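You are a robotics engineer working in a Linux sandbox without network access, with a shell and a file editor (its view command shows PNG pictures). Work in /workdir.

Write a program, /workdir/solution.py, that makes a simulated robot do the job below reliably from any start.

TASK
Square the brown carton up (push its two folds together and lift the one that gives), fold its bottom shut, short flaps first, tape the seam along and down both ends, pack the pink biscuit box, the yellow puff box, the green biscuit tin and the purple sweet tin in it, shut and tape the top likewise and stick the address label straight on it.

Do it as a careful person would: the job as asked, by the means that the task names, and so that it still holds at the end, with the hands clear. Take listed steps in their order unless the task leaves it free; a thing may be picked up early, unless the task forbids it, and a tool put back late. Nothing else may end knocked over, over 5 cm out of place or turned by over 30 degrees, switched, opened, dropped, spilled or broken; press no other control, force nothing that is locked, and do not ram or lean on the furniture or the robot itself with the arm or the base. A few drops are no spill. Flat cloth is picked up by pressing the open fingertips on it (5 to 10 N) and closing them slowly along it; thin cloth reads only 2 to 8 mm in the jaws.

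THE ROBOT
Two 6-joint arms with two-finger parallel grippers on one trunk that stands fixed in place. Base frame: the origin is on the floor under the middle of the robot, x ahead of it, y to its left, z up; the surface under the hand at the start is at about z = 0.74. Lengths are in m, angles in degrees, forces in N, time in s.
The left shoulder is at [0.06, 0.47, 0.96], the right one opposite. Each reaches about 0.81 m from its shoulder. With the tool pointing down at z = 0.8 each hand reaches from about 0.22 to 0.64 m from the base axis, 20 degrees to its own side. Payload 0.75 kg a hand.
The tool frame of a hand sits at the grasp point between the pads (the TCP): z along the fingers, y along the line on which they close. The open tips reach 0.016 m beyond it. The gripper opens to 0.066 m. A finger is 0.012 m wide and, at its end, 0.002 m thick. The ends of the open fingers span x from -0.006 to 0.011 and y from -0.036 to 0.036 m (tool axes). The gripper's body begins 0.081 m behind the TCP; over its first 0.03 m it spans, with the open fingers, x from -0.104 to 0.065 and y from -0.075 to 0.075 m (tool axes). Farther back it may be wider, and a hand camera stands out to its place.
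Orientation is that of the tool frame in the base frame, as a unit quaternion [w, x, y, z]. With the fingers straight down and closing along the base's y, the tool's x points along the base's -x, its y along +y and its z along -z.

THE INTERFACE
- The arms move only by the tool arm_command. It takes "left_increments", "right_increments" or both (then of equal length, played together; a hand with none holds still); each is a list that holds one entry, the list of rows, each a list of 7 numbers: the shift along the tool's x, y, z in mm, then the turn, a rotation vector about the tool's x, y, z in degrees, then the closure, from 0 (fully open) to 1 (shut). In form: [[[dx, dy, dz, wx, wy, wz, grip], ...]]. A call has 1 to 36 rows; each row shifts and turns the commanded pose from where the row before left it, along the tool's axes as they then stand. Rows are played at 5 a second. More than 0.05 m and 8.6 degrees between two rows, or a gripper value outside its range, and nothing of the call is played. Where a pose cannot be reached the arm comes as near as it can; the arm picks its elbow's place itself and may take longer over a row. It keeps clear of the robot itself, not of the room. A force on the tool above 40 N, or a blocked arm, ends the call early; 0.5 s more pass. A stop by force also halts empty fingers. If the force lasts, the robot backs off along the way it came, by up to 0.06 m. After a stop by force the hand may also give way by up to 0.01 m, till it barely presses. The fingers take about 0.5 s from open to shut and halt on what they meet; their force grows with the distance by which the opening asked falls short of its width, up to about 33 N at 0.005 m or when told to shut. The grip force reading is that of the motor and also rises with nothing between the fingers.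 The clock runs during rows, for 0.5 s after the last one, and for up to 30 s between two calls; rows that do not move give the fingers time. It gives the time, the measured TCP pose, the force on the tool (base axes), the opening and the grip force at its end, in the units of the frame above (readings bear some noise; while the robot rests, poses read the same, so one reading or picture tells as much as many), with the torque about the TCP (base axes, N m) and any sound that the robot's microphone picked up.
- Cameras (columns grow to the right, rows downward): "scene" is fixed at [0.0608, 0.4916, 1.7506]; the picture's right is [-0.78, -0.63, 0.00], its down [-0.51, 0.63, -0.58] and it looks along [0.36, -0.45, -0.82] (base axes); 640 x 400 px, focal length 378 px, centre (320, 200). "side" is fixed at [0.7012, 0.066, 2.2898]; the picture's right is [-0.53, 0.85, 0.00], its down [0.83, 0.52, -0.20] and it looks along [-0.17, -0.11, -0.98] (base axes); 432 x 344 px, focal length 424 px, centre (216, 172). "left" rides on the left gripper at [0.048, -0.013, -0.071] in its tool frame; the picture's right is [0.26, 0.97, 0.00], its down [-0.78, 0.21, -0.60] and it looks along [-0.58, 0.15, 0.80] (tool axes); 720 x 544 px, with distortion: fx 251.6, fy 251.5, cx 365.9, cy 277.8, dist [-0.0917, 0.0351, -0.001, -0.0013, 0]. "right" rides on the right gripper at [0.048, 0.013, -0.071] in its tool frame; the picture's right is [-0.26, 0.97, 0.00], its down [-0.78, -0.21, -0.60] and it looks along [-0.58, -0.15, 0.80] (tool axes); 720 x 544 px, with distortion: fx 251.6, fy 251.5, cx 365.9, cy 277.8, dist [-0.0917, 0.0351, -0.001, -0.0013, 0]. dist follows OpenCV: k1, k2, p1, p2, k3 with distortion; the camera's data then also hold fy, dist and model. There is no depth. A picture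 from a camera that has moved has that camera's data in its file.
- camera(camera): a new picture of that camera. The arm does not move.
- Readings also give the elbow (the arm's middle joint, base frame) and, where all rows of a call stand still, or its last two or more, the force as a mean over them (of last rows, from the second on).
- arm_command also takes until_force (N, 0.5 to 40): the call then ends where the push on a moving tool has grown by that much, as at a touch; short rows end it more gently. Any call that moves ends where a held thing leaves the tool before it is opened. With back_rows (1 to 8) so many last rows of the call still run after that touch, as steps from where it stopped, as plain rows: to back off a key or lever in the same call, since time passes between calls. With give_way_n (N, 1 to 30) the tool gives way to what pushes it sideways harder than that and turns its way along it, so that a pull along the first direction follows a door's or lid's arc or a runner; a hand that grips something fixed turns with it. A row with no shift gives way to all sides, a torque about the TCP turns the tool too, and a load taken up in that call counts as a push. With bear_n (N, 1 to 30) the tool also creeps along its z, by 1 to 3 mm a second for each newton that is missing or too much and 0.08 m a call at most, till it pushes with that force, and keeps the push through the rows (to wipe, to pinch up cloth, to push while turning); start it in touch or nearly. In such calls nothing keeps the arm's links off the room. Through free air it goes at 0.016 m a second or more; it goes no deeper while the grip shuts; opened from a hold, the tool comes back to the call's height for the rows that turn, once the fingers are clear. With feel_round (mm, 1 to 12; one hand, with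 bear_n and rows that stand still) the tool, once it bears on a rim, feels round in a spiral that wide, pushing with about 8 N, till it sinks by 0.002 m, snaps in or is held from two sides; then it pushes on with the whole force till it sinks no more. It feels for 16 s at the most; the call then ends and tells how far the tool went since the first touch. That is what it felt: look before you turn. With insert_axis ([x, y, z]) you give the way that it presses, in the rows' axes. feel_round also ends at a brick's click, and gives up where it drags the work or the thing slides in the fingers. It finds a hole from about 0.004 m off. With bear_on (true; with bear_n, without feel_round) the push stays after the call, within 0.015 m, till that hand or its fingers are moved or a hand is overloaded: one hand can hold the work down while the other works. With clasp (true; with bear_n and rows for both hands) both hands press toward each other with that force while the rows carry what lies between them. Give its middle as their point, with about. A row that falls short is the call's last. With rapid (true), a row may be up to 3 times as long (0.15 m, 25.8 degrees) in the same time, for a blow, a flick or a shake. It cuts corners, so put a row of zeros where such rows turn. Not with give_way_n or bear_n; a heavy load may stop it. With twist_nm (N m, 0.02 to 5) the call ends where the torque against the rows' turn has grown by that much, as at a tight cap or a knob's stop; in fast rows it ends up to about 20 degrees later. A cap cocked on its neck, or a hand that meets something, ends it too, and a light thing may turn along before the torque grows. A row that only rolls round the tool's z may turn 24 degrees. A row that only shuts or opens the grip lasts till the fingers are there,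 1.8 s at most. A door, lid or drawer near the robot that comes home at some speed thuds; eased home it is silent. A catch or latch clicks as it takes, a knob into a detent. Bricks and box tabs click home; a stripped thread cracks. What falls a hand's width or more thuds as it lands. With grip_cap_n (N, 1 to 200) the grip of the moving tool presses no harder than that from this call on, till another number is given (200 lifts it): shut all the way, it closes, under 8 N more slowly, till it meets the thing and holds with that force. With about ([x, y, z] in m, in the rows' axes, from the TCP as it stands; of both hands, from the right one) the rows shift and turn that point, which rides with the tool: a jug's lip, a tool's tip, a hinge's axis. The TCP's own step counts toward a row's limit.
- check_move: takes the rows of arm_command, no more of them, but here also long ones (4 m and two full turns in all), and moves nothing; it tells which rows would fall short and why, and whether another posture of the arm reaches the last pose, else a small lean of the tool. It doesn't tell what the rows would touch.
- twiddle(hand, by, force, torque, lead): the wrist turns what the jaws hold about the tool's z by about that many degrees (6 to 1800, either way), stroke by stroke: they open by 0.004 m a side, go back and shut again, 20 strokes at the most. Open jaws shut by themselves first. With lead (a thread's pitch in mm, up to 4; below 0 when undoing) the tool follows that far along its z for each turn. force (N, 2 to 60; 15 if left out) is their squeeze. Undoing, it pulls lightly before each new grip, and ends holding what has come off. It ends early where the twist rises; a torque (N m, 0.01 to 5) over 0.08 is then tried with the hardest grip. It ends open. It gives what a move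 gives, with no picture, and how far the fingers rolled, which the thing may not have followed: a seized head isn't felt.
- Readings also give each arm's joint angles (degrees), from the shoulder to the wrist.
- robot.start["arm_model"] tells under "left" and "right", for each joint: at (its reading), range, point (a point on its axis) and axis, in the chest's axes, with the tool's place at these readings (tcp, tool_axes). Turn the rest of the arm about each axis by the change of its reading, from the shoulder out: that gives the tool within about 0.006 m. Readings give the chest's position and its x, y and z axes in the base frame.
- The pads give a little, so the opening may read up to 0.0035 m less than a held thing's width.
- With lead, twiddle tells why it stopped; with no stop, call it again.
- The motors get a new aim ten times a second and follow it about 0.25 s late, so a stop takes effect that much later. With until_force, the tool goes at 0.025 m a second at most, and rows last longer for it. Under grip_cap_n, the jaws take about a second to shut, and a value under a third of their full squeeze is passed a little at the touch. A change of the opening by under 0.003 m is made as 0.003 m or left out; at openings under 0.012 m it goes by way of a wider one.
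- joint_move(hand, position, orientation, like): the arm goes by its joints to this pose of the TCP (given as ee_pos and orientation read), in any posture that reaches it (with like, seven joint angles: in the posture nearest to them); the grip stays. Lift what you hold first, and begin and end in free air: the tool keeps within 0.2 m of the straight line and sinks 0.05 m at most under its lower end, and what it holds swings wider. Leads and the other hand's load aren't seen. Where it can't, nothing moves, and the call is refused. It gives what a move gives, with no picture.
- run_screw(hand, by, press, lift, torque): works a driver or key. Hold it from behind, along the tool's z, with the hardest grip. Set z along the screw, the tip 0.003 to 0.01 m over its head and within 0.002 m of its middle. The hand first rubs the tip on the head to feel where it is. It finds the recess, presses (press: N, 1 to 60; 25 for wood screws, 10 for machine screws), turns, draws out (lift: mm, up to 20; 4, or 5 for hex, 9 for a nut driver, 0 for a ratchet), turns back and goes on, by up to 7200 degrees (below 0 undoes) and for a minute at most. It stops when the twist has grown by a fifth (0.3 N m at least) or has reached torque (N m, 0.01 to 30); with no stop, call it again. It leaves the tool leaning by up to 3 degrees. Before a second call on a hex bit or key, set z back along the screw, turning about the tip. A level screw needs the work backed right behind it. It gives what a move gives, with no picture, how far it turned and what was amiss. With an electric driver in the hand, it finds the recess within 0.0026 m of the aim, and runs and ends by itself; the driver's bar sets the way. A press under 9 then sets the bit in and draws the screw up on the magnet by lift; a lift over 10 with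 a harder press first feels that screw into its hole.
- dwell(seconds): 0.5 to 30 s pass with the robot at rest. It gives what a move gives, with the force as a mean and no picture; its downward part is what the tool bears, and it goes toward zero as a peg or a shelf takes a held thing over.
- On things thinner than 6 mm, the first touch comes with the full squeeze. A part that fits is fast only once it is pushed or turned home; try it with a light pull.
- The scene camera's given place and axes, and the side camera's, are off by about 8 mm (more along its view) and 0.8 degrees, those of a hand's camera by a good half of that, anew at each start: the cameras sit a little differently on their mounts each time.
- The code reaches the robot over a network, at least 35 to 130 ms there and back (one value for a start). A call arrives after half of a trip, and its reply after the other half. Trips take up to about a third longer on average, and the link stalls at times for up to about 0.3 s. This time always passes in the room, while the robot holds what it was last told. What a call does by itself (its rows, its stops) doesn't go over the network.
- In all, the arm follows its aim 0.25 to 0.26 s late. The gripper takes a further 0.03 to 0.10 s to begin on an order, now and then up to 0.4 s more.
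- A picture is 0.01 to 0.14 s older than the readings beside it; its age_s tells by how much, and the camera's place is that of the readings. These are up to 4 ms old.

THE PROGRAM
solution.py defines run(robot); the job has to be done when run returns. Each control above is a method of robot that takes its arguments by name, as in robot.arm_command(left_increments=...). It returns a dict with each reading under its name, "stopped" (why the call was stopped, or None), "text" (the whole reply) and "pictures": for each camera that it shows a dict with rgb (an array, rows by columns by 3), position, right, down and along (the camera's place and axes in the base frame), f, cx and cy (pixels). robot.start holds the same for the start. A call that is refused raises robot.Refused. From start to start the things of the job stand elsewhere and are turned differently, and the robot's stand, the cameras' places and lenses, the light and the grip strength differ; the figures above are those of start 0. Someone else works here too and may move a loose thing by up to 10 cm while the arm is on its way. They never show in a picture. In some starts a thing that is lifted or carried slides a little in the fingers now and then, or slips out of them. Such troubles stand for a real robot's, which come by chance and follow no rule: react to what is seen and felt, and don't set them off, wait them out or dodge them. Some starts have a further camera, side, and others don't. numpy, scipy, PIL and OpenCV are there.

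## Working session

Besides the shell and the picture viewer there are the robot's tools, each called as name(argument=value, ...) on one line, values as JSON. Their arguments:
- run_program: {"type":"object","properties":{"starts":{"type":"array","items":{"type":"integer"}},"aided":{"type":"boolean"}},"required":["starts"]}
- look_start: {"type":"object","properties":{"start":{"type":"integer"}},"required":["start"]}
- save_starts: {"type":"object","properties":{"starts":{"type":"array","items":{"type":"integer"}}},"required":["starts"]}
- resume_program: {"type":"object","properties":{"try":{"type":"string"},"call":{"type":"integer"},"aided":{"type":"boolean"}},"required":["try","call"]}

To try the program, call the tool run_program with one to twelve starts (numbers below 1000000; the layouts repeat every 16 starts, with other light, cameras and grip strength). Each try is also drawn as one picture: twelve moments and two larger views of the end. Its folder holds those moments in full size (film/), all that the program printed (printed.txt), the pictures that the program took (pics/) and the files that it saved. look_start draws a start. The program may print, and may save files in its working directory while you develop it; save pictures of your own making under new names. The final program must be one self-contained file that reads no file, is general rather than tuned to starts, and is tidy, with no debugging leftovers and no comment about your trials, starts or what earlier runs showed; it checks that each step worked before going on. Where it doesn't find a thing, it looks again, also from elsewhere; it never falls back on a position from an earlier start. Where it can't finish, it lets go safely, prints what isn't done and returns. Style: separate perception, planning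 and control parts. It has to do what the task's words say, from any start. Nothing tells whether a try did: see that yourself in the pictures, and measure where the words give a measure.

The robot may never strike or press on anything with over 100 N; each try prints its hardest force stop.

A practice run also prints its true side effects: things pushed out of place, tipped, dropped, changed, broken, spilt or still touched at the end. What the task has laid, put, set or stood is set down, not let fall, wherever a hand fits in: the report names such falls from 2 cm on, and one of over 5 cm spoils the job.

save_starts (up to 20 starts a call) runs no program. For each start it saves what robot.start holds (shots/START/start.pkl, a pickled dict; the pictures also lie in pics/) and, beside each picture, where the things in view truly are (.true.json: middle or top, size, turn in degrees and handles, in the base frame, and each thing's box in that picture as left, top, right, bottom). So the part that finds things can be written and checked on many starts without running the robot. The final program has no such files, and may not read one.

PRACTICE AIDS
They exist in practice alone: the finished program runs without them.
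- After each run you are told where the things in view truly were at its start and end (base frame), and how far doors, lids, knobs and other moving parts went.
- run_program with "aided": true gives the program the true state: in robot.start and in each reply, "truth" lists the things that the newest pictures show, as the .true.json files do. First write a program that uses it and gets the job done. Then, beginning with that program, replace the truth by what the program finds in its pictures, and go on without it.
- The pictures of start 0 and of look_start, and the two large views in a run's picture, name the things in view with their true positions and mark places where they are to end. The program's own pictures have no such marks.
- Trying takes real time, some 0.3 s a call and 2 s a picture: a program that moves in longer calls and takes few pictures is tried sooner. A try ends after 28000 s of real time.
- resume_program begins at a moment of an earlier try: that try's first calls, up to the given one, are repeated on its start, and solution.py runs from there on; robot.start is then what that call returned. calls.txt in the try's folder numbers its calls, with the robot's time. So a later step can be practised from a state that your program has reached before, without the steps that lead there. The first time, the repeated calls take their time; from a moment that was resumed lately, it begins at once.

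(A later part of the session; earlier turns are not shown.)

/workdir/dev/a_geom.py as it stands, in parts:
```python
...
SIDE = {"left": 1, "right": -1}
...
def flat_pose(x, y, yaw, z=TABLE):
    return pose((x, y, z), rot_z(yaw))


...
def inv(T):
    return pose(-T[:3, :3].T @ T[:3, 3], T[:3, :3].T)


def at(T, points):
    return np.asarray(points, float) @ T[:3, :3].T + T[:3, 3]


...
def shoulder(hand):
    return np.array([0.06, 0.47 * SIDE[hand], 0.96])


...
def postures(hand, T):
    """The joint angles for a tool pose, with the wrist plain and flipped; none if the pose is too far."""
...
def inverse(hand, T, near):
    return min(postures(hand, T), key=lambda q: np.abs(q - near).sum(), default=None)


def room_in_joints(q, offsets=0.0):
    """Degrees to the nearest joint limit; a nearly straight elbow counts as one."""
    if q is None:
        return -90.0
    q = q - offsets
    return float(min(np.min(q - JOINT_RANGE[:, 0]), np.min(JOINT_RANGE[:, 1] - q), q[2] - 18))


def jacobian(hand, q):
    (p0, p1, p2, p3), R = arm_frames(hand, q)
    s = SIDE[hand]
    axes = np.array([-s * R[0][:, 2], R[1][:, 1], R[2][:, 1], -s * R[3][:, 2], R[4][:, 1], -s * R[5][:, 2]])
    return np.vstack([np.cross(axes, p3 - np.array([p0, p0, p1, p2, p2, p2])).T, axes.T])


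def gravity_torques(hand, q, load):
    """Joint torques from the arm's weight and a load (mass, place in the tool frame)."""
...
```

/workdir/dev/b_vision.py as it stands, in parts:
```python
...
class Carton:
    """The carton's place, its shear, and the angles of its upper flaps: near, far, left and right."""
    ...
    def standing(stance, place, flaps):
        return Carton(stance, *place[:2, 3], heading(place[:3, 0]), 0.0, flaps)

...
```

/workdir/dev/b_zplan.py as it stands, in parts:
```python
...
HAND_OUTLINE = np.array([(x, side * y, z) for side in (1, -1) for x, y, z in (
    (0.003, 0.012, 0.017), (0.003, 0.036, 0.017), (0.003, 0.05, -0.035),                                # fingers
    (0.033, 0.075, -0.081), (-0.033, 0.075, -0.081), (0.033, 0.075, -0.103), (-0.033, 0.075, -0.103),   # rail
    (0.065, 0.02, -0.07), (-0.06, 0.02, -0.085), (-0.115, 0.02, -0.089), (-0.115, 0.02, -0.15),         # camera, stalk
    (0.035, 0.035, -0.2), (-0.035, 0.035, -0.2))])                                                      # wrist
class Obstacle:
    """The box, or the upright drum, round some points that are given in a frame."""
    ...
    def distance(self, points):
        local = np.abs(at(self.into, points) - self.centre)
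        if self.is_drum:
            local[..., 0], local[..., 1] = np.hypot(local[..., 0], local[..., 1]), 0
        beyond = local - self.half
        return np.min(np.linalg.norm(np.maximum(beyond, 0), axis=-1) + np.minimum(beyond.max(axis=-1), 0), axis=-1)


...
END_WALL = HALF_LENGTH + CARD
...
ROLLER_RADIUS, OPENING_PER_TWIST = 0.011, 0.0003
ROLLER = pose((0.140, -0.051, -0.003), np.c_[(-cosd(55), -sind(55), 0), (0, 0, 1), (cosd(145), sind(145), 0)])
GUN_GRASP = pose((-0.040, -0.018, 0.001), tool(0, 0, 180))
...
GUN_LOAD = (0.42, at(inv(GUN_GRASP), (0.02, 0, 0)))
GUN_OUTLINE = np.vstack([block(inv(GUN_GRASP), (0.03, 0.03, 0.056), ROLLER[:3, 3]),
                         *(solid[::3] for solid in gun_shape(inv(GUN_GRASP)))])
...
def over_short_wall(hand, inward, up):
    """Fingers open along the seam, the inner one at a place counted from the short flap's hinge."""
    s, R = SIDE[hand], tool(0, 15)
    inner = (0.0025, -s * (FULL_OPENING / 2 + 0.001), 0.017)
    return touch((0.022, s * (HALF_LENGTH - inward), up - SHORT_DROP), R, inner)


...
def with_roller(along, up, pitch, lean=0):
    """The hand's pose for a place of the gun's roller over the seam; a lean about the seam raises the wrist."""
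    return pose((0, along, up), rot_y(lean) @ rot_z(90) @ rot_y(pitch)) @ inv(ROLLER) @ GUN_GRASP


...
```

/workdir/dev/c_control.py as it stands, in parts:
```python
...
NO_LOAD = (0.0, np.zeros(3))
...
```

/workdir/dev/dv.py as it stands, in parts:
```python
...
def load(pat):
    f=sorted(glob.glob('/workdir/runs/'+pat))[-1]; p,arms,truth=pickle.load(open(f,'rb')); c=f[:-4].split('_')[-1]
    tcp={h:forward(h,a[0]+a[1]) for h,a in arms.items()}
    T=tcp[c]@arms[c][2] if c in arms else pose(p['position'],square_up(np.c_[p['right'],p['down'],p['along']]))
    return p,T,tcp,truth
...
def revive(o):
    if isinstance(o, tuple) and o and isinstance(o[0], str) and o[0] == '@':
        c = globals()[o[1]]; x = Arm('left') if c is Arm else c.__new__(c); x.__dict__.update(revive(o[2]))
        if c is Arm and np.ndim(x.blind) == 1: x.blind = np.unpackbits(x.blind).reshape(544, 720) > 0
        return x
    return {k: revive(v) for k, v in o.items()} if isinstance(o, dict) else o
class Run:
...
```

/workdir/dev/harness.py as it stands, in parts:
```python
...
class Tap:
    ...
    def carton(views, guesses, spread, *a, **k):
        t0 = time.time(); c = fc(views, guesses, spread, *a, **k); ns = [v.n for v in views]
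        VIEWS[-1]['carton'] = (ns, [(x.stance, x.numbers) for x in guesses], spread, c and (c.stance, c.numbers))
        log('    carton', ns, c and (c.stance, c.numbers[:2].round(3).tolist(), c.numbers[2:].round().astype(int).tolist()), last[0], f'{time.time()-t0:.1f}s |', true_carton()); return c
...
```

```bash
cd /workdir/dev; cat dv.py; cat rl; cat sm; cat harness.py; ls /workdir; ls /workdir/tries 2>/dev/null | tail -30
```

```text
import pickle,glob,sys,warnings; warnings.simplefilter("ignore")
exec(open('/workdir/dev/a_geom.py').read())
for f in sorted(glob.glob('/workdir/dev/b_*.py')): exec(open(f).read())
exec(open('/workdir/dev/c_control.py').read())
for f in sorted(glob.glob('/workdir/dev/d_*.py')): exec(open(f).read())
np.set_printoptions(precision=3,suppress=True,linewidth=200)
def proj(p,T,X):
    c=(np.asarray(X)-T[:3,3])@T[:3,:3]; x=c[...,0]/c[...,2]; y=c[...,1]/c[...,2]
    if 'dist' in p:
        k1,k2,p1,p2,k3=p['dist']; r=x*x+y*y; f=1+k1*r+k2*r*r
        x,y=x*f+2*p1*x*y+p2*(r+2*x*x), y*f+p1*(r+2*y*y)+2*p2*x*y
    u=np.stack([p['f']*x+p['cx'],p.get('fy',p['f'])*y+p['cy']],-1); u[c[...,2]<0.005]=-1e4; return u
def ortho_view(p,T,o,ex,ey,ra,rb,res,grid=0.01,gamma=0.55):
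    a=np.arange(ra[0],ra[1],res); b=np.arange(rb[1],rb[0],-res)
    P=np.asarray(o)+a[None,:,None]*np.asarray(ex)+b[:,None,None]*np.asarray(ey); u=proj(p,T,P).astype(np.float32)
    im=cv2.remap(p['rgb'],u[...,0],u[...,1],cv2.INTER_CUBIC); im=(255*(im/255.)**gamma).astype(np.uint8); ov=im.copy()
    for g in np.arange(np.ceil(ra[0]/grid)*grid,ra[1],grid):
        x=int(round((g-ra[0])/res)); cv2.line(ov,(x,0),(x,len(b)),(255,0,0),1); cv2.putText(im,f'{g*1000:.0f}',(x+1,10),0,0.33,(255,255,0),1)
    for g in np.arange(np.ceil(rb[0]/grid)*grid,rb[1],grid):
        y=int(round((rb[1]-g)/res)); cv2.line(ov,(0,y),(len(a),y),(255,0,0),1); cv2.putText(im,f'{g*1000:.0f}',(1,y-1),0,0.33,(255,255,0),1)
    return cv2.addWeighted(im,0.7,ov,0.3,0)
def show(ims,cols=3,out='/workdir/v/a.png'):
    h=max(i.shape[0] for i in ims);w=max(i.shape[1] for i in ims);cols=min(cols,len(ims)); W=np.zeros((h*-(-len(ims)//cols),w*cols,3),np.uint8)
    for k,i in enumerate(ims): W[k//cols*h:k//cols*h+i.shape[0],k%cols*w:k%cols*w+i.shape[1]]=i
    cv2.imwrite(out,W[:,:,::-1])
def load(pat):
    f=sorted(glob.glob('/workdir/runs/'+pat))[-1]; p,arms,truth=pickle.load(open(f,'rb')); c=f[:-4].split('_')[-1]
    tcp={h:forward(h,a[0]+a[1]) for h,a in arms.items()}
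    T=tcp[c]@arms[c][2] if c in arms else pose(p['position'],square_up(np.c_[p['right'],p['down'],p['along']]))
    return p,T,tcp,truth
def mkview(d,arm):
    arm.read=d['read']; v=View(d['picture'],arm); v.d=d; return v
def overlay(v,solids,ev=None,camera=None,scale=0.6):
    p=v.d['picture']; K=np.array([[p['f'],0,p['cx']],[0,p['fy'],p['cy']],[0,0,1]]); im=cv2.undistort(p['rgb'],K,np.array(p['dist']))
    im=(255*(im/255.)**0.75).astype(np.uint8)
    if solids:
        px,hs=hulls_of(v,solids,camera); m=paint([px[h] for h in hs],im.shape[:2]); cs,_=cv2.findContours(m,cv2.RETR_LIST,cv2.CHAIN_APPROX_NONE); cv2.drawContours(im,cs,-1,(255,0,0),1)
        if ev is not None:
            for t in Outline(v,ev,solids,camera,4).target: cv2.circle(im,tuple(np.int32(t+0.5).tolist()),2,(0,0,255),-1)
    return cv2.resize(im[::-1,::-1],None,fx=scale,fy=scale,interpolation=cv2.INTER_AREA)
def flat_true(t):
    t=t['brown carton']; yaw=t['yaw']+90; c=np.array(t['centre'])-rot_z(yaw)@(0,0.075,0); return Carton('lying',c[0],c[1],yaw,88)
def data(s):
    D=pickle.load(open(f'/workdir/runs/076_start{s}/data.pkl','rb')); arms={h:Arm(h) for h in SIDE}; C=pickle.load(open('/workdir/dev/cals.pkl','rb'))[s]
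    for h in arms: arms[h].__dict__.update(C[h])
    return D,arms
import json
def revive(o):
    if isinstance(o, tuple) and o and isinstance(o[0], str) and o[0] == '@':
        c = globals()[o[1]]; x = Arm('left') if c is Arm else c.__new__(c); x.__dict__.update(revive(o[2]))
        if c is Arm and np.ndim(x.blind) == 1: x.blind = np.unpackbits(x.blind).reshape(544, 720) > 0
        return x
    return {k: revive(v) for k, v in o.items()} if isinstance(o, dict) else o
class Run:
    def __init__(s,pat='[0-9]*'):
        s.d=sorted(glob.glob('/workdir/runs/'+pat+'*/'))[-1]; s.rec,vs=pickle.load(open(s.d+'rec.pkl','rb')); s.vs={v['n']:v for v in vs}
        s.job=revive(pickle.load(open(s.d+'state_end.pkl','rb'))[2]); s.arms=s.job.body.arms
        pics=sorted((f for f in glob.glob(s.d+'pics/*.png') if '/000_' not in f),key=lambda f:int(f.split('/')[-1].split('_')[0]))
        ns=[int(l.split()[0]) for l in open(s.d+'calls.txt') if l.split()[-1]=='camera']; s.pic=dict(zip(ns[::-1],pics[::-1]))
    def view(s,n):
        d=dict(s.vs[n]); f=s.pic[n][:-4]; p=json.load(open(f+'.json')); p['rgb']=cv2.imread(f+'.png')[:,:,::-1].copy(); d['picture']=p
        a=s.arms[d['hand']]; a.read=d['read']; v=View(p,a,d['in_the_way']); v.d=d; return v
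    def moves(s,a,b):
        for n,t,w,r,H in s.rec:
            if a<=n<=b: print(n,f'{t:.0f}',w,r[0] or '',*[f"| {h[0]} {x['pose'][:3,3]} e{((x['pose']-x['goal'])[:3,3]*1000).round().astype(int)} P{x['push'].round().astype(int)} w{x['width']}" for h,x in H.items()])
def evim(ev,scale=0.6): return cv2.resize(np.uint8(np.repeat(ev[::-1,::-1,None],3,2)*127+128),None,fx=scale,fy=scale,interpolation=cv2.INTER_AREA)
def taping(pat,k=0):
    R=Run(pat); L=open(R.d+'log.txt').read().split('\n'); st=[int(l.split('call')[1].split()[0]) for l in L if '> run_tape' in l][k]
    heard={int(l.split()[1]):l.split('heard: ')[1] for l in L if 'heard' in l}
    c=revive(pickle.load(open(R.d+f'state_{st:03d}.pkl','rb'))[2]).carton; out=[]
    for n,t,w,_,H in R.rec:
        if st+3<n<st+24 and w[0]=='run_tape':
            if 'right' in H:
                P,G=(inv(c.rim)@H['right'][k]@inv(GUN_GRASP)@ROLLER for k in ('pose','goal')); out.append(f"{n} {(P[:3,3]*1000).round().astype(int)} e{((P-G)[:3,3]*1000).round().astype(int)} p{-np.degrees(np.arctan2(P[2,0],P[1,0])):.0f} w{H['right']['width']*1000:.1f} {heard.get(n,'')}")
            else: out.append(f"{n} L e{((inv(c.rim)@H['left']['pose']-inv(c.rim)@H['left']['goal'])[:3,3]*1000).round().astype(int)}")
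    print(pat,' | '.join(out).replace('[ ','[').replace('  ',' '))
def taping(pat,k=0,F=False):
    R=Run(pat); L=open(R.d+'log.txt').read().split('\n'); st=[int(l.split('call')[1].split()[0]) for l in L if '> run_tape' in l][k]
    heard={int(l.split()[1]):l.split('heard: ')[1] for l in L if 'heard' in l}
    c=revive(pickle.load(open(R.d+f'state_{st:03d}.pkl','rb'))[2]).carton; out=[]
    for n,t,w,_,H in R.rec:
        if n>st+3:
            if w[0]=='put_gun_back': break
            if 'right' in H:
                P,G=(inv(c.rim)@H['right'][k]@inv(GUN_GRASP)@ROLLER for k in ('pose','goal')); i=lambda v:','.join(str(int(round(x))) for x in v)
                out.append(f"{n} {i(P[:3,3]*1000)} e{i((P-G)[1:3,3]*1000)} p{-np.degrees(np.arctan2(P[2,0],P[1,0])):.0f} w{H['right']['width']*1000:.1f} {heard.get(n,'')}"+(f" F{i(c.rim[:3,:3].T@H['right']['F'])}" if F else ''))
    print(pat,' | '.join(out).replace('  ',' '))
#!/bin/bash
cd /workdir/runs; for d in $(ls -d ${1:-$(ls -d [0-9]*/|sort|tail -1|cut -c1-3)}*/|sort -V); do echo $d; grep -E 'roller |tape [0-9]|TROUBLE|out of reach|> run_tape|Error' $d/log.txt | sed -E 's/^ +roller //; s/ +/ /g; s/ > run_tape/\n/' | cut -c1-170 | tr '\n' '|' | sed 's/| call/\ncall/g'; echo; done
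#!/bin/bash
# one line per start of a batch: troubles and end
cd /workdir/runs; p=${1:-$(ls -d [0-9]*/|sort|tail -1|cut -c1-3)}
for d in $(ls -d ${p}_*/|sort -V); do echo "$d $(grep '^==' $d/log.txt|tail -1|cut -c1-30) | $(grep '^end' $d/log.txt|cut -c1-14) pops $(grep -c '> pop_open' $d/log.txt) drags $(grep -c '> drag_flat' $d/log.txt) raises $(grep -c '> raise_walls' $d/log.txt) snaps $(grep -o snap $d/log.txt|wc -l)"
grep -E 'TROUBLE|thud|Traceback|Error|stopped' $d/log.txt | grep -vE "^ +! [0-9]+ [0-9.]+ stopped in row [0-9]+ \(.* hand\): the held thing left the tool" | sed -E "s/; the commanded pose is now.*//; s/ +/ /g; s/, \('require', [0-9]+\)//" | cut -c1-${W:-170}; done


# ---- development harness (not part of the final program)
import pickle, os, sys, time, traceback, json, functools
np.set_printoptions(precision=3, suppress=True, linewidth=220)
LOG = open('log.txt', 'w')
def log(*a): print(*a, file=LOG, flush=True)
class Tap:
    def __init__(s, robot): s.r = robot; s.start = robot.start; s.Refused = robot.Refused; s.n = 0; s.truth = {}; s.clock = robot.start.get('clock', 0); s.see(robot.start); s.last = robot.start
    def see(s, r):
        s.clock = r.get('clock', s.clock)
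        for t in r.get('truth') or []: s.truth[t['name']] = dict(t, at=s.clock)
    def __getattr__(s, name):
        def f(**k):
            r = getattr(s.r, name)(**k); s.n += 1; s.see(r)
            if name != 'camera': s.last = r
            extra = [l for l in r['text'].split('\n') if l and not l.startswith(('left_', 'right_', 'chest', 'clock', 'right joints', 'left joints', 'stops so far', 'taken'))]
            if extra: log('      !', s.n, r.get('clock'), ' | '.join(extra)[:260])
            return r
        return f
TAP = None; JOB = None; VIEWS = []; REC = []
def true_carton():
    T = TAP.truth
    if 'brown carton' not in T: return ''
    c = T['brown carton']; s = ''
    if 'brown carton back wall' in T:
        s = f"mid {((np.array(c['centre']) + T['brown carton back wall']['centre']) / 2).round(3)} "
    s += f"yaw {wrap(c.get('yaw', 0) + 90):.1f} tilt {c.get('tilt')} "
    for n, t in sorted(T.items()):
        if 'now' in t: s += ''.join(w[0] for w in n.split()[2:]) + ('=' if t['at'] >= TAP.clock - 1.0 else '~') + f"{t['now']:.0f} "
    return s
def true_thing(name):
    t = TAP.truth.get('blue tape gun' if name == GUN else name)
    return f"true {t['centre']} yaw {t['yaw']} tilt {t.get('tilt')}" if t else ''
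def _spy_vision():
    g = globals(); fc, ft, vi, fw, tc = find_carton, find_thing, View.__init__, fits_well, tape_cover; last = [None]
    def init(s, picture, arm, *a):
        vi(s, picture, arm, *a); s.n = TAP.n
        VIEWS.append(dict(n=s.n, hand=arm.hand, read=s.read, in_the_way=s.in_the_way, truth=dict(TAP.truth), width=arm.width))
    def fits(a, c, least=40): last[0] = (a, c, least); return fw(a, c, least)
    def carton(views, guesses, spread, *a, **k):
        t0 = time.time(); c = fc(views, guesses, spread, *a, **k); ns = [v.n for v in views]
        VIEWS[-1]['carton'] = (ns, [(x.stance, x.numbers) for x in guesses], spread, c and (c.stance, c.numbers))
        log('    carton', ns, c and (c.stance, c.numbers[:2].round(3).tolist(), c.numbers[2:].round().astype(int).tolist()), last[0], f'{time.time()-t0:.1f}s |', true_carton()); return c
    def thing(view, name, *a, **k):
        T = ft(view, name, *a, **k); log('    thing', view.n, name, None if T is None else (T[:3, 3], round(heading(T[:3, 0]))), true_thing(name)); return T
    def cover(view, *a):
        r = tc(view, *a); log('    tape', view.n, ''.join('?' if np.isnan(x) else '#' if x else '.' for x in r)); return r
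    View.__init__ = init; g.update(find_carton=carton, find_thing=thing, fits_well=fits, tape_cover=cover)
def _spy_job():
    quiet = ('spread_of_hands', 'bend', 'reach_folds', 'dab', 'steps', 'expect', 'push_both', 'look', 'see_carton', 'see_thing')
    for name, f in list(vars(Job).items()):
        if callable(f) and not name.startswith('_') and name not in quiet:
            def wrap_(f, name):
                @functools.wraps(f)
                def g(s, *a, **k):
                    log(f'  > {name} {a[0] if a and isinstance(a[0], str) else ""} call {TAP.n} t={TAP.clock:.0f}'); save(f'{TAP.n:03d}')
                    try: return f(s, *a, **k)
                    except (Trouble, TAP.Refused) as e:
                        if not hasattr(e, 'told'):
                            e.told = 1; log('  TROUBLE', TAP.n, e, [(x.name, x.lineno) for x in traceback.extract_tb(e.__traceback__) if x.name != 'g'][:4]); status()
                        raise
                return g
            setattr(Job, name, wrap_(f, name))
    send = Body.send
    def spy(b, steps, options):
        r = send(b, steps, options); fr = [x for x in traceback.extract_stack() if hasattr(Job, x.name) and x.name != '__init__']
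        where = (fr[-1].name, fr[-1].lineno) if fr else None
        REC.append((TAP.n, TAP.clock, where, r, {h: dict(pose=a.pose, goal=a.goal, push=a.push.copy(), width=a.width, F=TAP.last.get(h + '_wrist_force'), q=a.joints) for h, a in b.arms.items() if h in steps}))
        if FILM and where and where[0] in FILM and FILM_FROM <= TAP.n: snap(where[0], FILM_CAMS)
        if ROLLER_LOG and where and where[0] == 'run_tape' and 'right' in steps and 'blue tape gun' in TAP.truth:
            h = b.heard.replace('heard: ', '').replace('rip', 'R').replace('snap', 'S').replace(', ', ''); b.heard = ''
            log('    roller', true_roller(JOB), f"w{JOB.right.width*1000:.1f} x{at(inv(JOB.carton.rim) @ JOB.right.pose, JOB.right.push_point)[0]*1000:.0f}", h)
        if TAP.n >= LAST_CALL: raise SystemExit
        return r
    Body.send = spy
def true_roller(j):
    TAP.camera(camera='scene'); T=TAP.truth; t=T['blue tape gun']; c=np.array(t['centre']); d=unit(c-t['handles'][0])
    zz=-j.right.pose[:3,2]; zz=unit(zz-d*(zz@d)); R=np.c_[d,np.cross(zz,d),zz]@rot_z(-heading((0.094,0.018)))
    mid=(np.array(T['brown carton']['centre'])+T['brown carton back wall']['centre'])/2; yaw=j.carton.yaw+wrap(T['brown carton']['yaw']+90-j.carton.yaw,180)
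    P=inv(flat_pose(mid[0],mid[1],yaw,mid[2]+0.048))@pose(c,R)@ROLLER
    return f"{P[0,3]*1000:.0f},{P[1,3]*1000:.0f},{P[2,3]*1000:.0f} p{-np.degrees(np.arctan2(P[2,0],P[1,0])):.0f}"
ROLLER_LOG = False
FILM = (); FILM_CAMS = ('scene',); FILM_FROM = 0; LAST_CALL = 9999
def status(tag=''):
    for h, a in JOB.body.arms.items():
        if a.aim is not None: log('   ', TAP.n, tag, h[0], 'p', a.pose[:3, 3], 'err', ((a.pose - a.goal)[:3, 3] * 1000).round(1), 'F', TAP.last.get(h + '_wrist_force'), 'w', a.width)
def snap(tag, cams=('scene',)):
    for c in cams: TAP.camera(camera=c)
    log('    snap', TAP.n, tag, true_carton(), TAP.truth.get('brown carton right wall', {}).get('centre'))
def save(tag):
    b = JOB.body; r = b.robot; b.robot = None
    for a in b.arms.values(): a.blind = np.packbits(a.blind) if np.ndim(a.blind) == 2 else a.blind
    def plain(o):
        if isinstance(o, (Body, Arm, Carton, Obstacle, Job)): return ('@', type(o).__name__, plain(vars(o)))
        if isinstance(o, dict): return {k: plain(v) for k, v in o.items()}
        return o
    pickle.dump((TAP.n, STEP[0], plain(JOB), TAP.truth), open(f'state_{tag}.pkl', 'wb')); b.robot = r
    for a in b.arms.values(): a.blind = np.unpackbits(a.blind).reshape(544, 720) > 0 if np.ndim(a.blind) == 1 else a.blind
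def revive(o):
    if isinstance(o, tuple) and o and isinstance(o[0], str) and o[0] == '@':
        c = globals()[o[1]]; x = Arm('left') if c is Arm else c.__new__(c); x.__dict__.update(revive(o[2]))
        if c is Arm and np.ndim(x.blind) == 1: x.blind = np.unpackbits(x.blind).reshape(544, 720) > 0
        return x
    return {k: revive(v) for k, v in o.items()} if isinstance(o, dict) else o
STEP = [0]; RESUME = None; STOP = None; FIRST = None; TRIES = 3; EXPERIMENT = None
final_run = run
def run(robot):
    global TAP, JOB
    TAP = Tap(robot); _spy_vision(); _spy_job(); JOB = Job(TAP); first = 0
    if RESUME:
        TAP.n, first, state, truth = pickle.load(open(RESUME, 'rb')); TAP.truth = {**truth, **TAP.truth}; old = revive(state)
        JOB.body.__dict__.update({k: v for k, v in vars(old.body).items() if k != 'robot'})
        JOB.__dict__.update({k: v for k, v in vars(old).items() if k not in ('body', 'left', 'right')}); JOB.left, JOB.right = JOB.body.arms.values()
        if len(JOB.right.held): JOB.right.held = GUN_OUTLINE
    try:
        if EXPERIMENT: EXPERIMENT(JOB)
        else:
            steps = JOB.steps(); every = Job.steps; count = {}
            def numbered(i, what, step):
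                def f():
                    STEP[0] = i; count[i] = count.get(i, 0) + 1; log(f'== {i} {what}')
                    if count[i] > TRIES: raise SystemExit
                    return step()
                return what, f
            JOB.steps = lambda: [numbered(i, *s) for i, s in enumerate(steps)][first if FIRST is None else FIRST:STOP]
            real = Job; js = JOB.steps; del JOB.__dict__['steps']; real.steps = lambda s: js(); new = Job.__new__; Job.__init__ = lambda s, r: None; Job.__new__ = lambda c, *a: JOB
            final_run(TAP)
    except SystemExit: log('gave up')
    except Exception: log(traceback.format_exc()); print('EXC')
    log('end', TAP.n, TAP.clock, true_carton())
    pickle.dump((REC, VIEWS), open('rec.pkl', 'wb')); save('end')
__pycache__
dev
pics
runs
shots
solution.py
start0
v
```

```bash
cd /workdir/dev; cat > q1.py <<'E'
exec(open('dv.py').read())
import os
for d in sorted(glob.glob('/workdir/runs/10[56]_*/')):
    R=Run(os.path.basename(d[:-1])+'/../'+os.path.basename(d[:-1])) if False else None
    rec,_=pickle.load(open(d+'rec.pkl','rb'))
    L=open(d+'log.txt').read().split('\n'); sts=[int(l.split('call')[1].split()[0]) for l in L if '> run_tape' in l]
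    if len(sts)<2: continue
    st=sts[1]; job=revive(pickle.load(open(d+f'state_{st:03d}.pkl','rb'))[2]); off=job.body.arms['right'].offsets
    rows=[(n,r,H['right']) for n,t,w,r,H in rec if n>st and n<st+90 and w[0]=='run_tape' and 'right' in H]
    out=[]
    for n,r,x in rows:
        P=inv(job.carton.rim)@x['pose']@inv(GUN_GRASP)@ROLLER
        if P[1,3]>0.085:
            qg=inverse('right',x['goal'],x['q'])
            g=gravity_torques('right',qg,GUN_LOAD); lever=x['goal'][:3,:3]@at(inv(GUN_GRASP),ROLLER[:3,3])
            tq=g-jacobian('right',qg).T@np.r_[x['push'],np.cross(lever,x['push'])]
            out.append(f"[q2 {qg[1]-off[1]:.0f} q3 {qg[2]-off[2]:.0f} g{g[1]:.1f} t{tq[1]:.1f} e{x['q'][1]-qg[1]:.1f}{'!' if r[0] else ''}]")
        if r[0]: break
    print(d[14:],'off2 %.1f'%off[1],' '.join(out[:9]))
E
python3 q1.py
```

```text
105_start12/ off2 -0.4 [q2 26 q3 99 g9.1 t4.1 e0.2] [q2 48 q3 67 g11.1 t11.1 e0.0] [q2 53 q3 62 g11.4 t11.4 e-0.0] [q2 52 q3 63 g11.3 t11.3 e0.7] [q2 51 q3 65 g11.3 t10.7 e0.3] [q2 50 q3 67 g11.1 t10.6 e0.1] [q2 49 q3 69 g11.1 t10.5 e0.4] [q2 48 q3 70 g11.0 t10.4 e0.4] [q2 37 q3 86 g10.1 t9.6 e0.7]
105_start13/ off2 0.1 [q2 26 q3 98 g9.2 t4.1 e0.2] [q2 48 q3 66 g11.2 t11.2 e0.2] [q2 53 q3 61 g11.4 t11.4 e0.5] [q2 52 q3 63 g11.4 t11.4 e1.4] [q2 51 q3 64 g11.3 t10.8 e0.9] [q2 50 q3 67 g11.2 t10.7 e0.6] [q2 49 q3 68 g11.1 t10.7 e0.8] [q2 48 q3 70 g11.1 t10.6 e0.7] [q2 37 q3 85 g10.2 t9.7 e1.0]
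105_start14/ off2 -0.1 [q2 26 q3 99 g9.1 t4.1 e0.0] [q2 48 q3 67 g11.1 t11.1 e0.1] [q2 53 q3 62 g11.4 t11.4 e-0.1] [q2 52 q3 63 g11.3 t11.3 e0.4] [q2 51 q3 65 g11.3 t10.7 e0.4] [q2 50 q3 66 g11.2 t10.6 e0.4] [q2 49 q3 68 g11.1 t10.5 e0.4] [q2 48 q3 70 g11.1 t10.4 e0.5] [q2 37 q3 85 g10.2 t9.7 e0.8]
105_start15/ off2 -0.2 [q2 27 q3 97 g9.3 t4.2 e0.3] [q2 50 q3 64 g11.3 t11.3 e0.5] [q2 55 q3 59 g11.5 t11.5 e0.6] [q2 54 q3 61 g11.5 t11.5 e1.7] [q2 53 q3 62 g11.4 t10.8 e2.7] [q2 52 q3 63 g11.3 t10.8 e3.5] [q2 51 q3 65 g11.3 t10.7 e4.0] [q2 51 q3 66 g11.3 t10.6 e4.5] [q2 55 q3 68 g11.3 t10.5 e0.0!]
105_start24/ off2 0.2 [q2 25 q3 99 g9.1 t4.0 e0.4] [q2 47 q3 68 g11.1 t11.1 e0.5] [q2 51 q3 64 g11.3 t11.3 e0.4] [q2 51 q3 65 g11.3 t11.3 e1.1] [q2 50 q3 67 g11.2 t10.7 e1.0] [q2 49 q3 68 g11.2 t10.6 e0.9] [q2 48 q3 70 g11.1 t10.5 e1.0] [q2 47 q3 72 g11.0 t10.4 e0.8] [q2 36 q3 87 g10.1 t9.6 e1.2]
105_start25/ off2 -0.4 [q2 27 q3 97 g9.2 t4.1 e-0.0] [q2 49 q3 64 g11.2 t11.2 e-0.1] [q2 54 q3 60 g11.5 t11.5 e-0.1] [q2 53 q3 62 g11.4 t11.4 e0.9] [q2 52 q3 63 g11.3 t10.8 e0.6] [q2 51 q3 65 g11.2 t10.7 e0.5] [q2 50 q3 67 g11.2 t10.6 e0.3] [q2 49 q3 69 g11.1 t10.5 e0.4] [q2 38 q3 85 g10.2 t9.7 e0.8]
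106_start103/ off2 0.2 [q2 29 q3 92 g9.6 t4.4 e0.3] [q2 54 q3 49 g11.8 t11.8 e0.3] [q2 60 q3 41 g12.1 t12.1 e0.3] [q2 58 q3 44 g12.0 t12.0 e1.9] [q2 59 q3 44 g12.0 t11.5 e1.5] [q2 58 q3 47 g11.9 t11.4 e2.3] [q2 57 q3 48 g11.9 t11.4 e3.0] [q2 56 q3 50 g11.9 t11.3 e3.6] [q2 60 q3 52 g11.8 t11.2 e-0.0!]
106_start104/ off2 0.3 [q2 27 q3 95 g9.4 t4.2 e0.3] [q2 51 q3 55 g11.6 t11.6 e0.1] [q2 56 q3 48 g11.8 t11.8 e0.5] [q2 55 q3 50 g11.8 t11.8 e1.5] [q2 55 q3 51 g11.8 t11.2 e1.7] [q2 54 q3 54 g11.7 t11.3 e2.8] [q2 54 q3 54 g11.7 t11.3 e2.7] [q2 53 q3 55 g11.7 t11.2 e3.2] [q2 54 q3 61 g11.5 t10.9 e0.0!]
106_start105/ off2 -0.3 [q2 28 q3 94 g9.4 t4.3 e0.2] [q2 53 q3 53 g11.6 t11.6 e0.1] [q2 58 q3 45 g11.9 t11.9 e0.4] [q2 57 q3 47 g11.8 t11.8 e1.7] [q2 57 q3 48 g11.8 t11.3 e1.7] [q2 56 q3 50 g11.8 t11.2 e2.1] [q2 56 q3 51 g11.8 t11.2 e2.6] [q2 55 q3 53 g11.7 t11.1 e3.3] [q2 58 q3 56 g11.7 t10.9 e-0.0!]
106_start106/ off2 0.3 [q2 26 q3 98 g9.2 t4.1 e0.3] [q2 48 q3 61 g11.3 t11.3 e0.6] [q2 52 q3 55 g11.6 t11.6 e0.3] [q2 52 q3 57 g11.5 t11.5 e1.2] [q2 52 q3 58 g11.5 t11.0 e0.7] [q2 51 q3 60 g11.5 t10.9 e0.8] [q2 50 q3 61 g11.4 t10.9 e0.8] [q2 50 q3 62 g11.4 t10.8 e0.6] [q2 37 q3 82 g10.3 t9.9 e0.9]
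106_start107/ off2 0.6 [q2 28 q3 95 g9.5 t4.3 e0.2] [q2 52 q3 54 g11.6 t11.6 e0.4] [q2 57 q3 46 g11.9 t11.9 e0.6] [q2 56 q3 48 g11.9 t11.9 e2.0] [q2 55 q3 50 g11.8 t11.3 e2.5] [q2 56 q3 50 g11.8 t11.3 e2.4] [q2 55 q3 52 g11.8 t11.2 e3.2] [q2 54 q3 53 g11.7 t11.1 e3.8] [q2 58 q3 55 g11.7 t11.0 e-0.0!]
106_start111/ off2 -0.2 [q2 29 q3 93 g9.5 t4.3 e-0.0] [q2 53 q3 51 g11.7 t11.7 e0.1] [q2 59 q3 43 g12.0 t12.0 e-0.1] [q2 58 q3 45 g11.9 t11.9 e1.4] [q2 57 q3 47 g11.9 t11.3 e1.4] [q2 56 q3 50 g11.8 t11.3 e2.6] [q2 56 q3 51 g11.8 t11.3 e2.9] [q2 56 q3 51 g11.8 t11.3 e2.9] [q2 58 q3 55 g11.7 t11.1 e0.0!]
106_start96/ off2 0.2 [q2 28 q3 94 g9.4 t4.3 e0.2] [q2 53 q3 52 g11.7 t11.7 e0.7] [q2 59 q3 44 g12.0 t12.0 e0.5] [q2 57 q3 46 g11.9 t11.9 e1.9] [q2 57 q3 47 g11.9 t11.3 e2.1] [q2 56 q3 49 g11.8 t11.3 e2.6] [q2 56 q3 50 g11.8 t11.2 e3.2] [q2 55 q3 51 g11.8 t11.2 e3.8] [q2 59 q3 54 g11.7 t11.0 e-0.0!]
106_start97/ off2 -0.1 [q2 27 q3 95 g9.4 t4.2 e0.1] [q2 52 q3 54 g11.6 t11.6 e0.1] [q2 57 q3 46 g11.9 t11.9 e0.7] [q2 55 q3 49 g11.8 t11.8 e2.0] [q2 56 q3 50 g11.8 t11.2 e1.5] [q2 54 q3 53 g11.7 t11.2 e0.9] [q2 54 q3 55 g11.6 t11.1 e0.7] [q2 53 q3 56 g11.6 t11.1 e0.6] [q2 40 q3 77 g10.6 t10.1 e0.9]
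106_start98/ off2 -0.1 [q2 28 q3 95 g9.4 t4.3 e-0.1] [q2 52 q3 54 g11.6 t11.6 e-0.2] [q2 58 q3 46 g11.9 t11.9 e-0.5] [q2 56 q3 48 g11.8 t11.8 e0.8] [q2 56 q3 50 g11.8 t11.2 e1.0] [q2 55 q3 52 g11.7 t11.2 e1.8] [q2 55 q3 53 g11.7 t11.1 e2.2] [q2 54 q3 54 g11.7 t11.1 e2.8] [q2 57 q3 59 g11.6 t10.8 e0.0!]
```

```bash
cd /workdir/dev; cat dry2.py; cat > q2.py <<'E'
exec(open('dv.py').read())
for d in ['/workdir/runs/105_start12/','/workdir/runs/106_start97/']:
    rec,_=pickle.load(open(d+'rec.pkl','rb')); best={}
    for n,t,w,r,H in rec:
        for h,x in H.items():
            load=GUN_LOAD if h=='right' and w and (w[0]=='run_tape' or (x['width']>0.02 and x['width']<0.023 and w[0] in('take_gun','put_gun_back'))) else NO_LOAD
            g=gravity_torques(h,x['q'],load); k=(w and w[0],h[0], n>400)
            best[k]=max(best.get(k,(0,0)),(round(g[1],1),round(g[2],1)))
    print({k:v for k,v in best.items() if v[0]>8.3})
E
python3 q2.py | sed 's/np.float64//g'
```

```text
"""kinematic dry run of the whole job over layouts, with clearances"""
exec(open('/workdir/dev/dv.py').read())
import json,time,traceback
GUNY={0:-0.42,2:-0.368,4:-0.42,5:-0.352,7:-0.394,9:-0.37,11:-0.47}
ROOMIEST=roomiest; COS=set()
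def layout(s):
    T={}
    for c in ('scene','side','left','right'):
        try: j=json.load(open(f'/workdir/shots/{s}/pics/000_{c}.true.json'))
        except: continue
        for t in (j if isinstance(j,list) else j.get('things',j.get('truth'))): T[t['name']]=t
    W={n:flat_pose(*T[n]['centre'][:2],T[n]['yaw']*(n in BOXES),T[n]['foot_top_z'][1]) for n in BOXES+TINS}
    t=T[LABEL]; W[LABEL]=flat_pose(*t['centre'][:2],t['yaw']+90,0.815)
    W[GUN]=flat_pose(0.36 if s in(5,7,8,9,11) else 0.41 if s in(0,12,13) else 0.46,GUNY.get(s,-0.35 if s%2 else -0.47),9,0.769)
    return W,flat_true(T)
def one(s,verbose):
    W,flat=layout(s); start=pickle.load(open(f'/workdir/shots/{s}/start.pkl','rb')); g=globals()
    class Fake:
        Refused=Exception
        def __init__(x): x.start=start
    job=Job(Fake()); b=job.body; rows=[0,0]; worst={}; cur=['']
    obs={n:Obstacle(W[n],np.vstack((box_shape if n in BOXES else tin_shape)(np.eye(4)))) for n in BOXES+TINS}
    class Drum:
        def distance(x,p):
            l=at(inv(W[GUN]),p)-(0.0367,0.009,0); be=np.stack([np.hypot(l[...,0],l[...,1])-0.055,np.abs(l[...,2])-0.029],-1); return np.min(np.linalg.norm(np.maximum(be,0),axis=-1)+np.minimum(be.max(-1),0),axis=-1)
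    obs.update(roll=Drum(),handle=Obstacle(W[GUN],gun_shape(np.eye(4))[0]),nose=Obstacle(W[GUN],[(0.09,-0.065,-0.029),(0.152,-0.03,0.029)]),feeder=Obstacle(W[LABEL],[(-0.033,-0.06,-0.075),(0.085,0.06,0)]),label=Obstacle(W[LABEL],label_shape(np.eye(4))[0]),leaflet=Obstacle(W[LABEL],[(0.11,-0.3,-0.075),(0.3,0.21,0.19)]))
    def rec(k,v,lim):
        if v<lim: k=(cur[0],)+k; worst[k]=min(worst.get(k,1e9),v)
    def send(steps,options):
        fn=[f.name for f in traceback.extract_stack() if hasattr(Job,f.name) and f.name not in ("__init__","bend","reach_folds")]; cur[0]=fn[-1]
        for h,part in steps.items():
            a=b.arms[h]; q=np.array([a.aim]+[p[0] for p in part]); rec((h[0],'jump'),-np.abs(np.diff(q,axis=0)).max(),-22); rec((h[0],'room'),min(room_in_joints(x) for x in q),5)
            O=a.outline; O[[1,2,14,15],1]-=np.sign(O[[1,2,14,15],1])*0.033*min(part[-1][3],0.67); P=np.array([at(forward(h,x),O) for x in q]); wr=np.array([arm_frames(h,x)[0][2] for x in q]); rec((h[0],'trunk'),1000*np.maximum(wr[:,0]-0.19,wr[:,2]-0.92).min(),0)
            rec((h[0],'platform'),1000*np.maximum(P[...,0]-0.195,P[...,2]-0.855).min() if 'gun' not in cur[0] else 99,17)
            if cur[0]=='pack' and len(a.held): rec((h[0],'flaps'),1000*min(Obstacle(job.carton.rim,[(-0.075,0.108,-0.09),(0.075,0.116,0.072)]).distance(P).min(),9),12)
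            rec((h[0],'table'),1000*(P[:,[i for i in range(P.shape[1]) if i%13>1 and i<26],2].min()-TABLE),8)
            if GUN in job.things and not len(b.arms['right'].held): W[GUN]=job.things[GUN]; obs.update(handle=Obstacle(W[GUN],gun_shape(np.eye(4))[0]),nose=Obstacle(W[GUN],[(0.09,-0.065,-0.029),(0.152,-0.03,0.029)]))
            for n,o in obs.items():
                if (n in('roll','handle','nose') and (len(b.arms['right'].held) or 'gun' in cur[0])) or (n in BOXES+TINS and n in gone) or (n=='label' and cur[0]=='stick_label'): continue
                rec((h[0],n[:6]),1000*o.distance(P).min(),8)
                if verbose and o.distance(P).min()<0.008: k=np.unravel_index(o.distance(P[:,:,None]).argmin(),P.shape[:2]); print(cur[0],n,rows[1],k[1],P[k],O[k[1]])
            a.aim,a.lean,a.command,a.grip=part[-1]; a.read=a.aim-a.offsets
            a.width=(1-a.grip)*0.066 if a.grip<1 else {'stand_up':0.0025,'take_gun':0.0218,'run_tape':0.0218,'roll':0.0218}.get(cur[0],0.053)
        if cur[0]=='seam_is_taped' or (cur[0]=='look' and 'seam_is_taped' in fn):
            for h in steps:
                c=at(inv(job.carton.rim),at(b.arms[h].goal,b.arms[h].mount[:3,3]))-(0,SIDE[h]*END_WALL,-0.022); COS.add((h,round(SIDE[h]*unit(c)[1],2)))
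        rows[0]+=len(part)+2.5; rows[1]+=1; return None,len(part)
    def place(h,T):
        a=b.arms[h]; a.aim=inverse(h,T,a.joints); a.command=a.command_for(a.aim,0); a.read=a.aim-a.offsets; a.synced=True
    b.send=send; b.place=place; b.views=lambda *h:[None]*len(h); b.feel_down=lambda *h:dict.fromkeys(h,0.007); gone=set()
    g.update(calibrate=lambda v:flat,find_carton=lambda v,gs,sp:gs[0],find_thing=lambda v,n,*a,**k:W[n],tape_cover=lambda *a:np.ones(5),find_shape=lambda *a:job.carton.rim@flat_pose(0,0,90,0))
    out=[]; PL=[]; g['roomiest']=lambda *a:(lambda p:(PL.append((*p[:2,3].round(3).tolist(),round(heading(p[:3,0])))),p)[1])(ROOMIEST(*a))
    for what,step in job.steps():
        if what.startswith('pack'): gone.add(what[9:])
        t0=time.time(); r0=rows[0]
        try: step()
        except Trouble as e: print(s,'FAIL',what,e,[(f.name,f.lineno) for f in traceback.extract_tb(e.__traceback__)][1:]); break
        out.append(f'{what[:14]} {(rows[0]-r0)*0.2:.0f}s/{time.time()-t0:.1f}')
    if verbose: print(*out,sep='; '); print('total',rows[0]*0.2,rows[1])
    return worst
ALL={}
for s in [int(a) for a in sys.argv[1:]] or range(16):
    for k,v in one(s,len(sys.argv)==2).items(): ALL.setdefault(k,{})[s]=round(v)
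for k,v in ALL.items(): print(*k,dict(sorted(v.items(),key=lambda x:x[1])[:5]),len(v))
print(sorted(COS))
{('calibrate', 'l', False): ((8.8), (3.6)), ('calibrate', 'r', False): ((8.4), (3.4)), ('run_tape', 'r', False): ((10.6), (5.1)), ('pack', 'l', False): ((8.5), (3.3)), ('pack', 'l', True): ((8.7), (3.3)), ('run_tape', 'r', True): ((11.3), (4.9)), ('dab', 'l', True): ((8.5), (3.5))}
{('calibrate', 'l', False): ((8.8), (3.6)), ('calibrate', 'r', False): ((8.5), (3.4)), ('drag_flat', 'l', False): ((8.6), (3.1)), ('run_tape', 'r', False): ((10.8), (5.3)), ('set_straight', 'r', False): ((8.5), (3.2)), ('pack', 'l', True): ((8.5), (3.3)), ('run_tape', 'r', True): ((11.9), (5.2)), ('stick_label', 'r', True): ((8.5), (2.9)), ('dab', 'l', True): ((8.4), (3.5))}
```

```bash
cd /workdir/dev; cat > q3.py <<'E'
exec(open('dv.py').read())
wall=END_WALL+ROLLER_RADIUS
feed=[Obstacle(flat_pose(0.59,-0.33,y,0.815),[(-0.057,-0.06,-0.075),(0.086,0.06,0)]) for y in (-8,8)]
def sol(T): return max(postures('right',T),key=room_in_joints,default=None)
for x,y,yaw in [(0.42,-0.025,42),(0.42,-0.025,48),(0.42,-0.025,54),(0.42,-0.04,50),(0.41,-0.04,54),(0.40,-0.04,54),(0.40,-0.05,50),(0.41,-0.05,58),(0.39,-0.05,54),(0.42,-0.06,54),(0.40,-0.03,60)]:
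  s=''
  for st in ('upright','bottom up'):
    rim=Carton.standing(st,flat_pose(x,y,yaw),(90,90,95,95)).rim
    for lean in ((0,10) if st=='upright' else (0,)):
        T=rim@with_roller(wall+0.01,0.005,33,lean); q=sol(T); g=gravity_torques('right',q,GUN_LOAD)[1]
        T2=rim@with_roller(wall,-0.03,24,lean); P=at(T2,HAND_OUTLINE); w=at(T2,(0,0,-0.2))
        s+=f'| {st[0]} L{lean} g{g:.1f} w{w.round(2)} plat{1000*np.maximum(P[:,0]-0.195,P[:,2]-0.855).min():.0f} '
    if st=='upright':
        T=rim@with_roller(-0.14,-0.028,-76); P=at(T,np.vstack([HAND_OUTLINE,GUN_OUTLINE])); s+=f'feed{1000*min(o.distance(P) for o in feed):.0f} '
        q=sol(rim@with_roller(-wall,0,-85)); s+=f'g{gravity_torques("right",q,GUN_LOAD)[1]:.1f} r{room_in_joints(q):.0f}'
    else:
        s+='reach '+' '.join(f'{np.linalg.norm(at(rim@over_short_wall(h,0.04,-0.018),(0,0,-0.2))-shoulder(h)):.3f}' for h in SIDE)
  print(x,y,yaw,s)
E
python3 q3.py
```

```text
0.42 -0.025 42 | u L0 g11.0 w[0.09 0.03 0.93] plat-7 | u L10 g11.2 w[0.11 0.05 0.96] plat7 feed6 g9.3 r34| b L0 g10.8 w[0.09 0.03 1.  ] plat67 reach 0.532 0.552
0.42 -0.025 48 | u L0 g10.4 w[ 0.09 -0.    0.93] plat-7 | u L10 g10.6 w[0.11 0.02 0.96] plat7 feed22 g9.9 r29| b L0 g10.2 w[ 0.09 -0.    1.  ] plat67 reach 0.538 0.563
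0.42 -0.025 54 | u L0 g9.8 w[ 0.09 -0.04  0.93] plat-7 | u L10 g10.0 w[ 0.1  -0.02  0.96] plat7 feed36 g10.5 r24| b L0 g9.5 w[ 0.09 -0.04  1.  ] plat67 reach 0.545 0.574
0.42 -0.04 50 | u L0 g9.9 w[ 0.09 -0.03  0.93] plat-7 | u L10 g10.1 w[ 0.1  -0.01  0.96] plat7 feed13 g10.0 r28| b L0 g9.6 w[ 0.09 -0.03  1.  ] plat67 reach 0.553 0.557
0.41 -0.04 54 | u L0 g9.5 w[ 0.08 -0.05  0.93] plat-7 | u L10 g9.7 w[ 0.09 -0.03  0.96] plat7 feed27 g10.2 r26| b L0 g9.2 w[ 0.08 -0.05  1.  ] plat67 reach 0.553 0.557
0.4 -0.04 54 | u L0 g9.5 w[ 0.07 -0.05  0.93] plat-7 | u L10 g9.7 w[ 0.08 -0.03  0.96] plat7 feed28 g10.0 r27| b L0 g9.2 w[ 0.07 -0.05  1.  ] plat67 reach 0.549 0.549
0.4 -0.05 50 | u L0 g9.7 w[ 0.07 -0.04  0.93] plat-7 | u L10 g9.9 w[ 0.08 -0.02  0.96] plat7 feed6 g9.6 r31| b L0 g9.4 w[ 0.07 -0.04  1.  ] plat67 reach 0.552 0.536
0.41 -0.05 58 | u L0 g8.9 w[ 0.08 -0.08  0.93] plat-7 | u L10 g9.1 w[ 0.09 -0.06  0.96] plat7 feed31 g10.5 r23| b L0 g8.6 w[ 0.08 -0.08  1.  ] plat67 reach 0.567 0.558
0.39 -0.05 54 | u L0 g9.3 w[ 0.06 -0.06  0.93] plat-7 | u L10 g9.4 w[ 0.07 -0.04  0.96] plat7 feed20 g9.8 r29| b L0 g9.0 w[ 0.06 -0.06  1.  ] plat67 reach 0.553 0.536
0.42 -0.06 54 | u L0 g9.2 w[ 0.09 -0.07  0.93] plat-7 | u L10 g9.3 w[ 0.1  -0.05  0.96] plat7 feed6 g10.2 r25| b L0 g8.8 w[ 0.09 -0.07  1.  ] plat67 reach 0.575 0.552
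0.4 -0.03 60 | u L0 g9.1 w[ 0.07 -0.08  0.93] plat-7 | u L10 g9.3 w[ 0.08 -0.05  0.96] plat7 feed36 g10.6 r22| b L0 g8.7 w[ 0.07 -0.08  1.  ] plat67 reach 0.548 0.567
```

```bash
cd /workdir; rm -f v/a.png; python3 -c "
import cv2,numpy as np
a=cv2.imread('start0/pics/000_side.png');b=cv2.imread('start0/pics/000_scene.png')
a=cv2.resize(a,None,fx=400/344,fy=400/344);cv2.imwrite('v/a.png',np.hstack([a,b]))"
```

```text
(no output)
```

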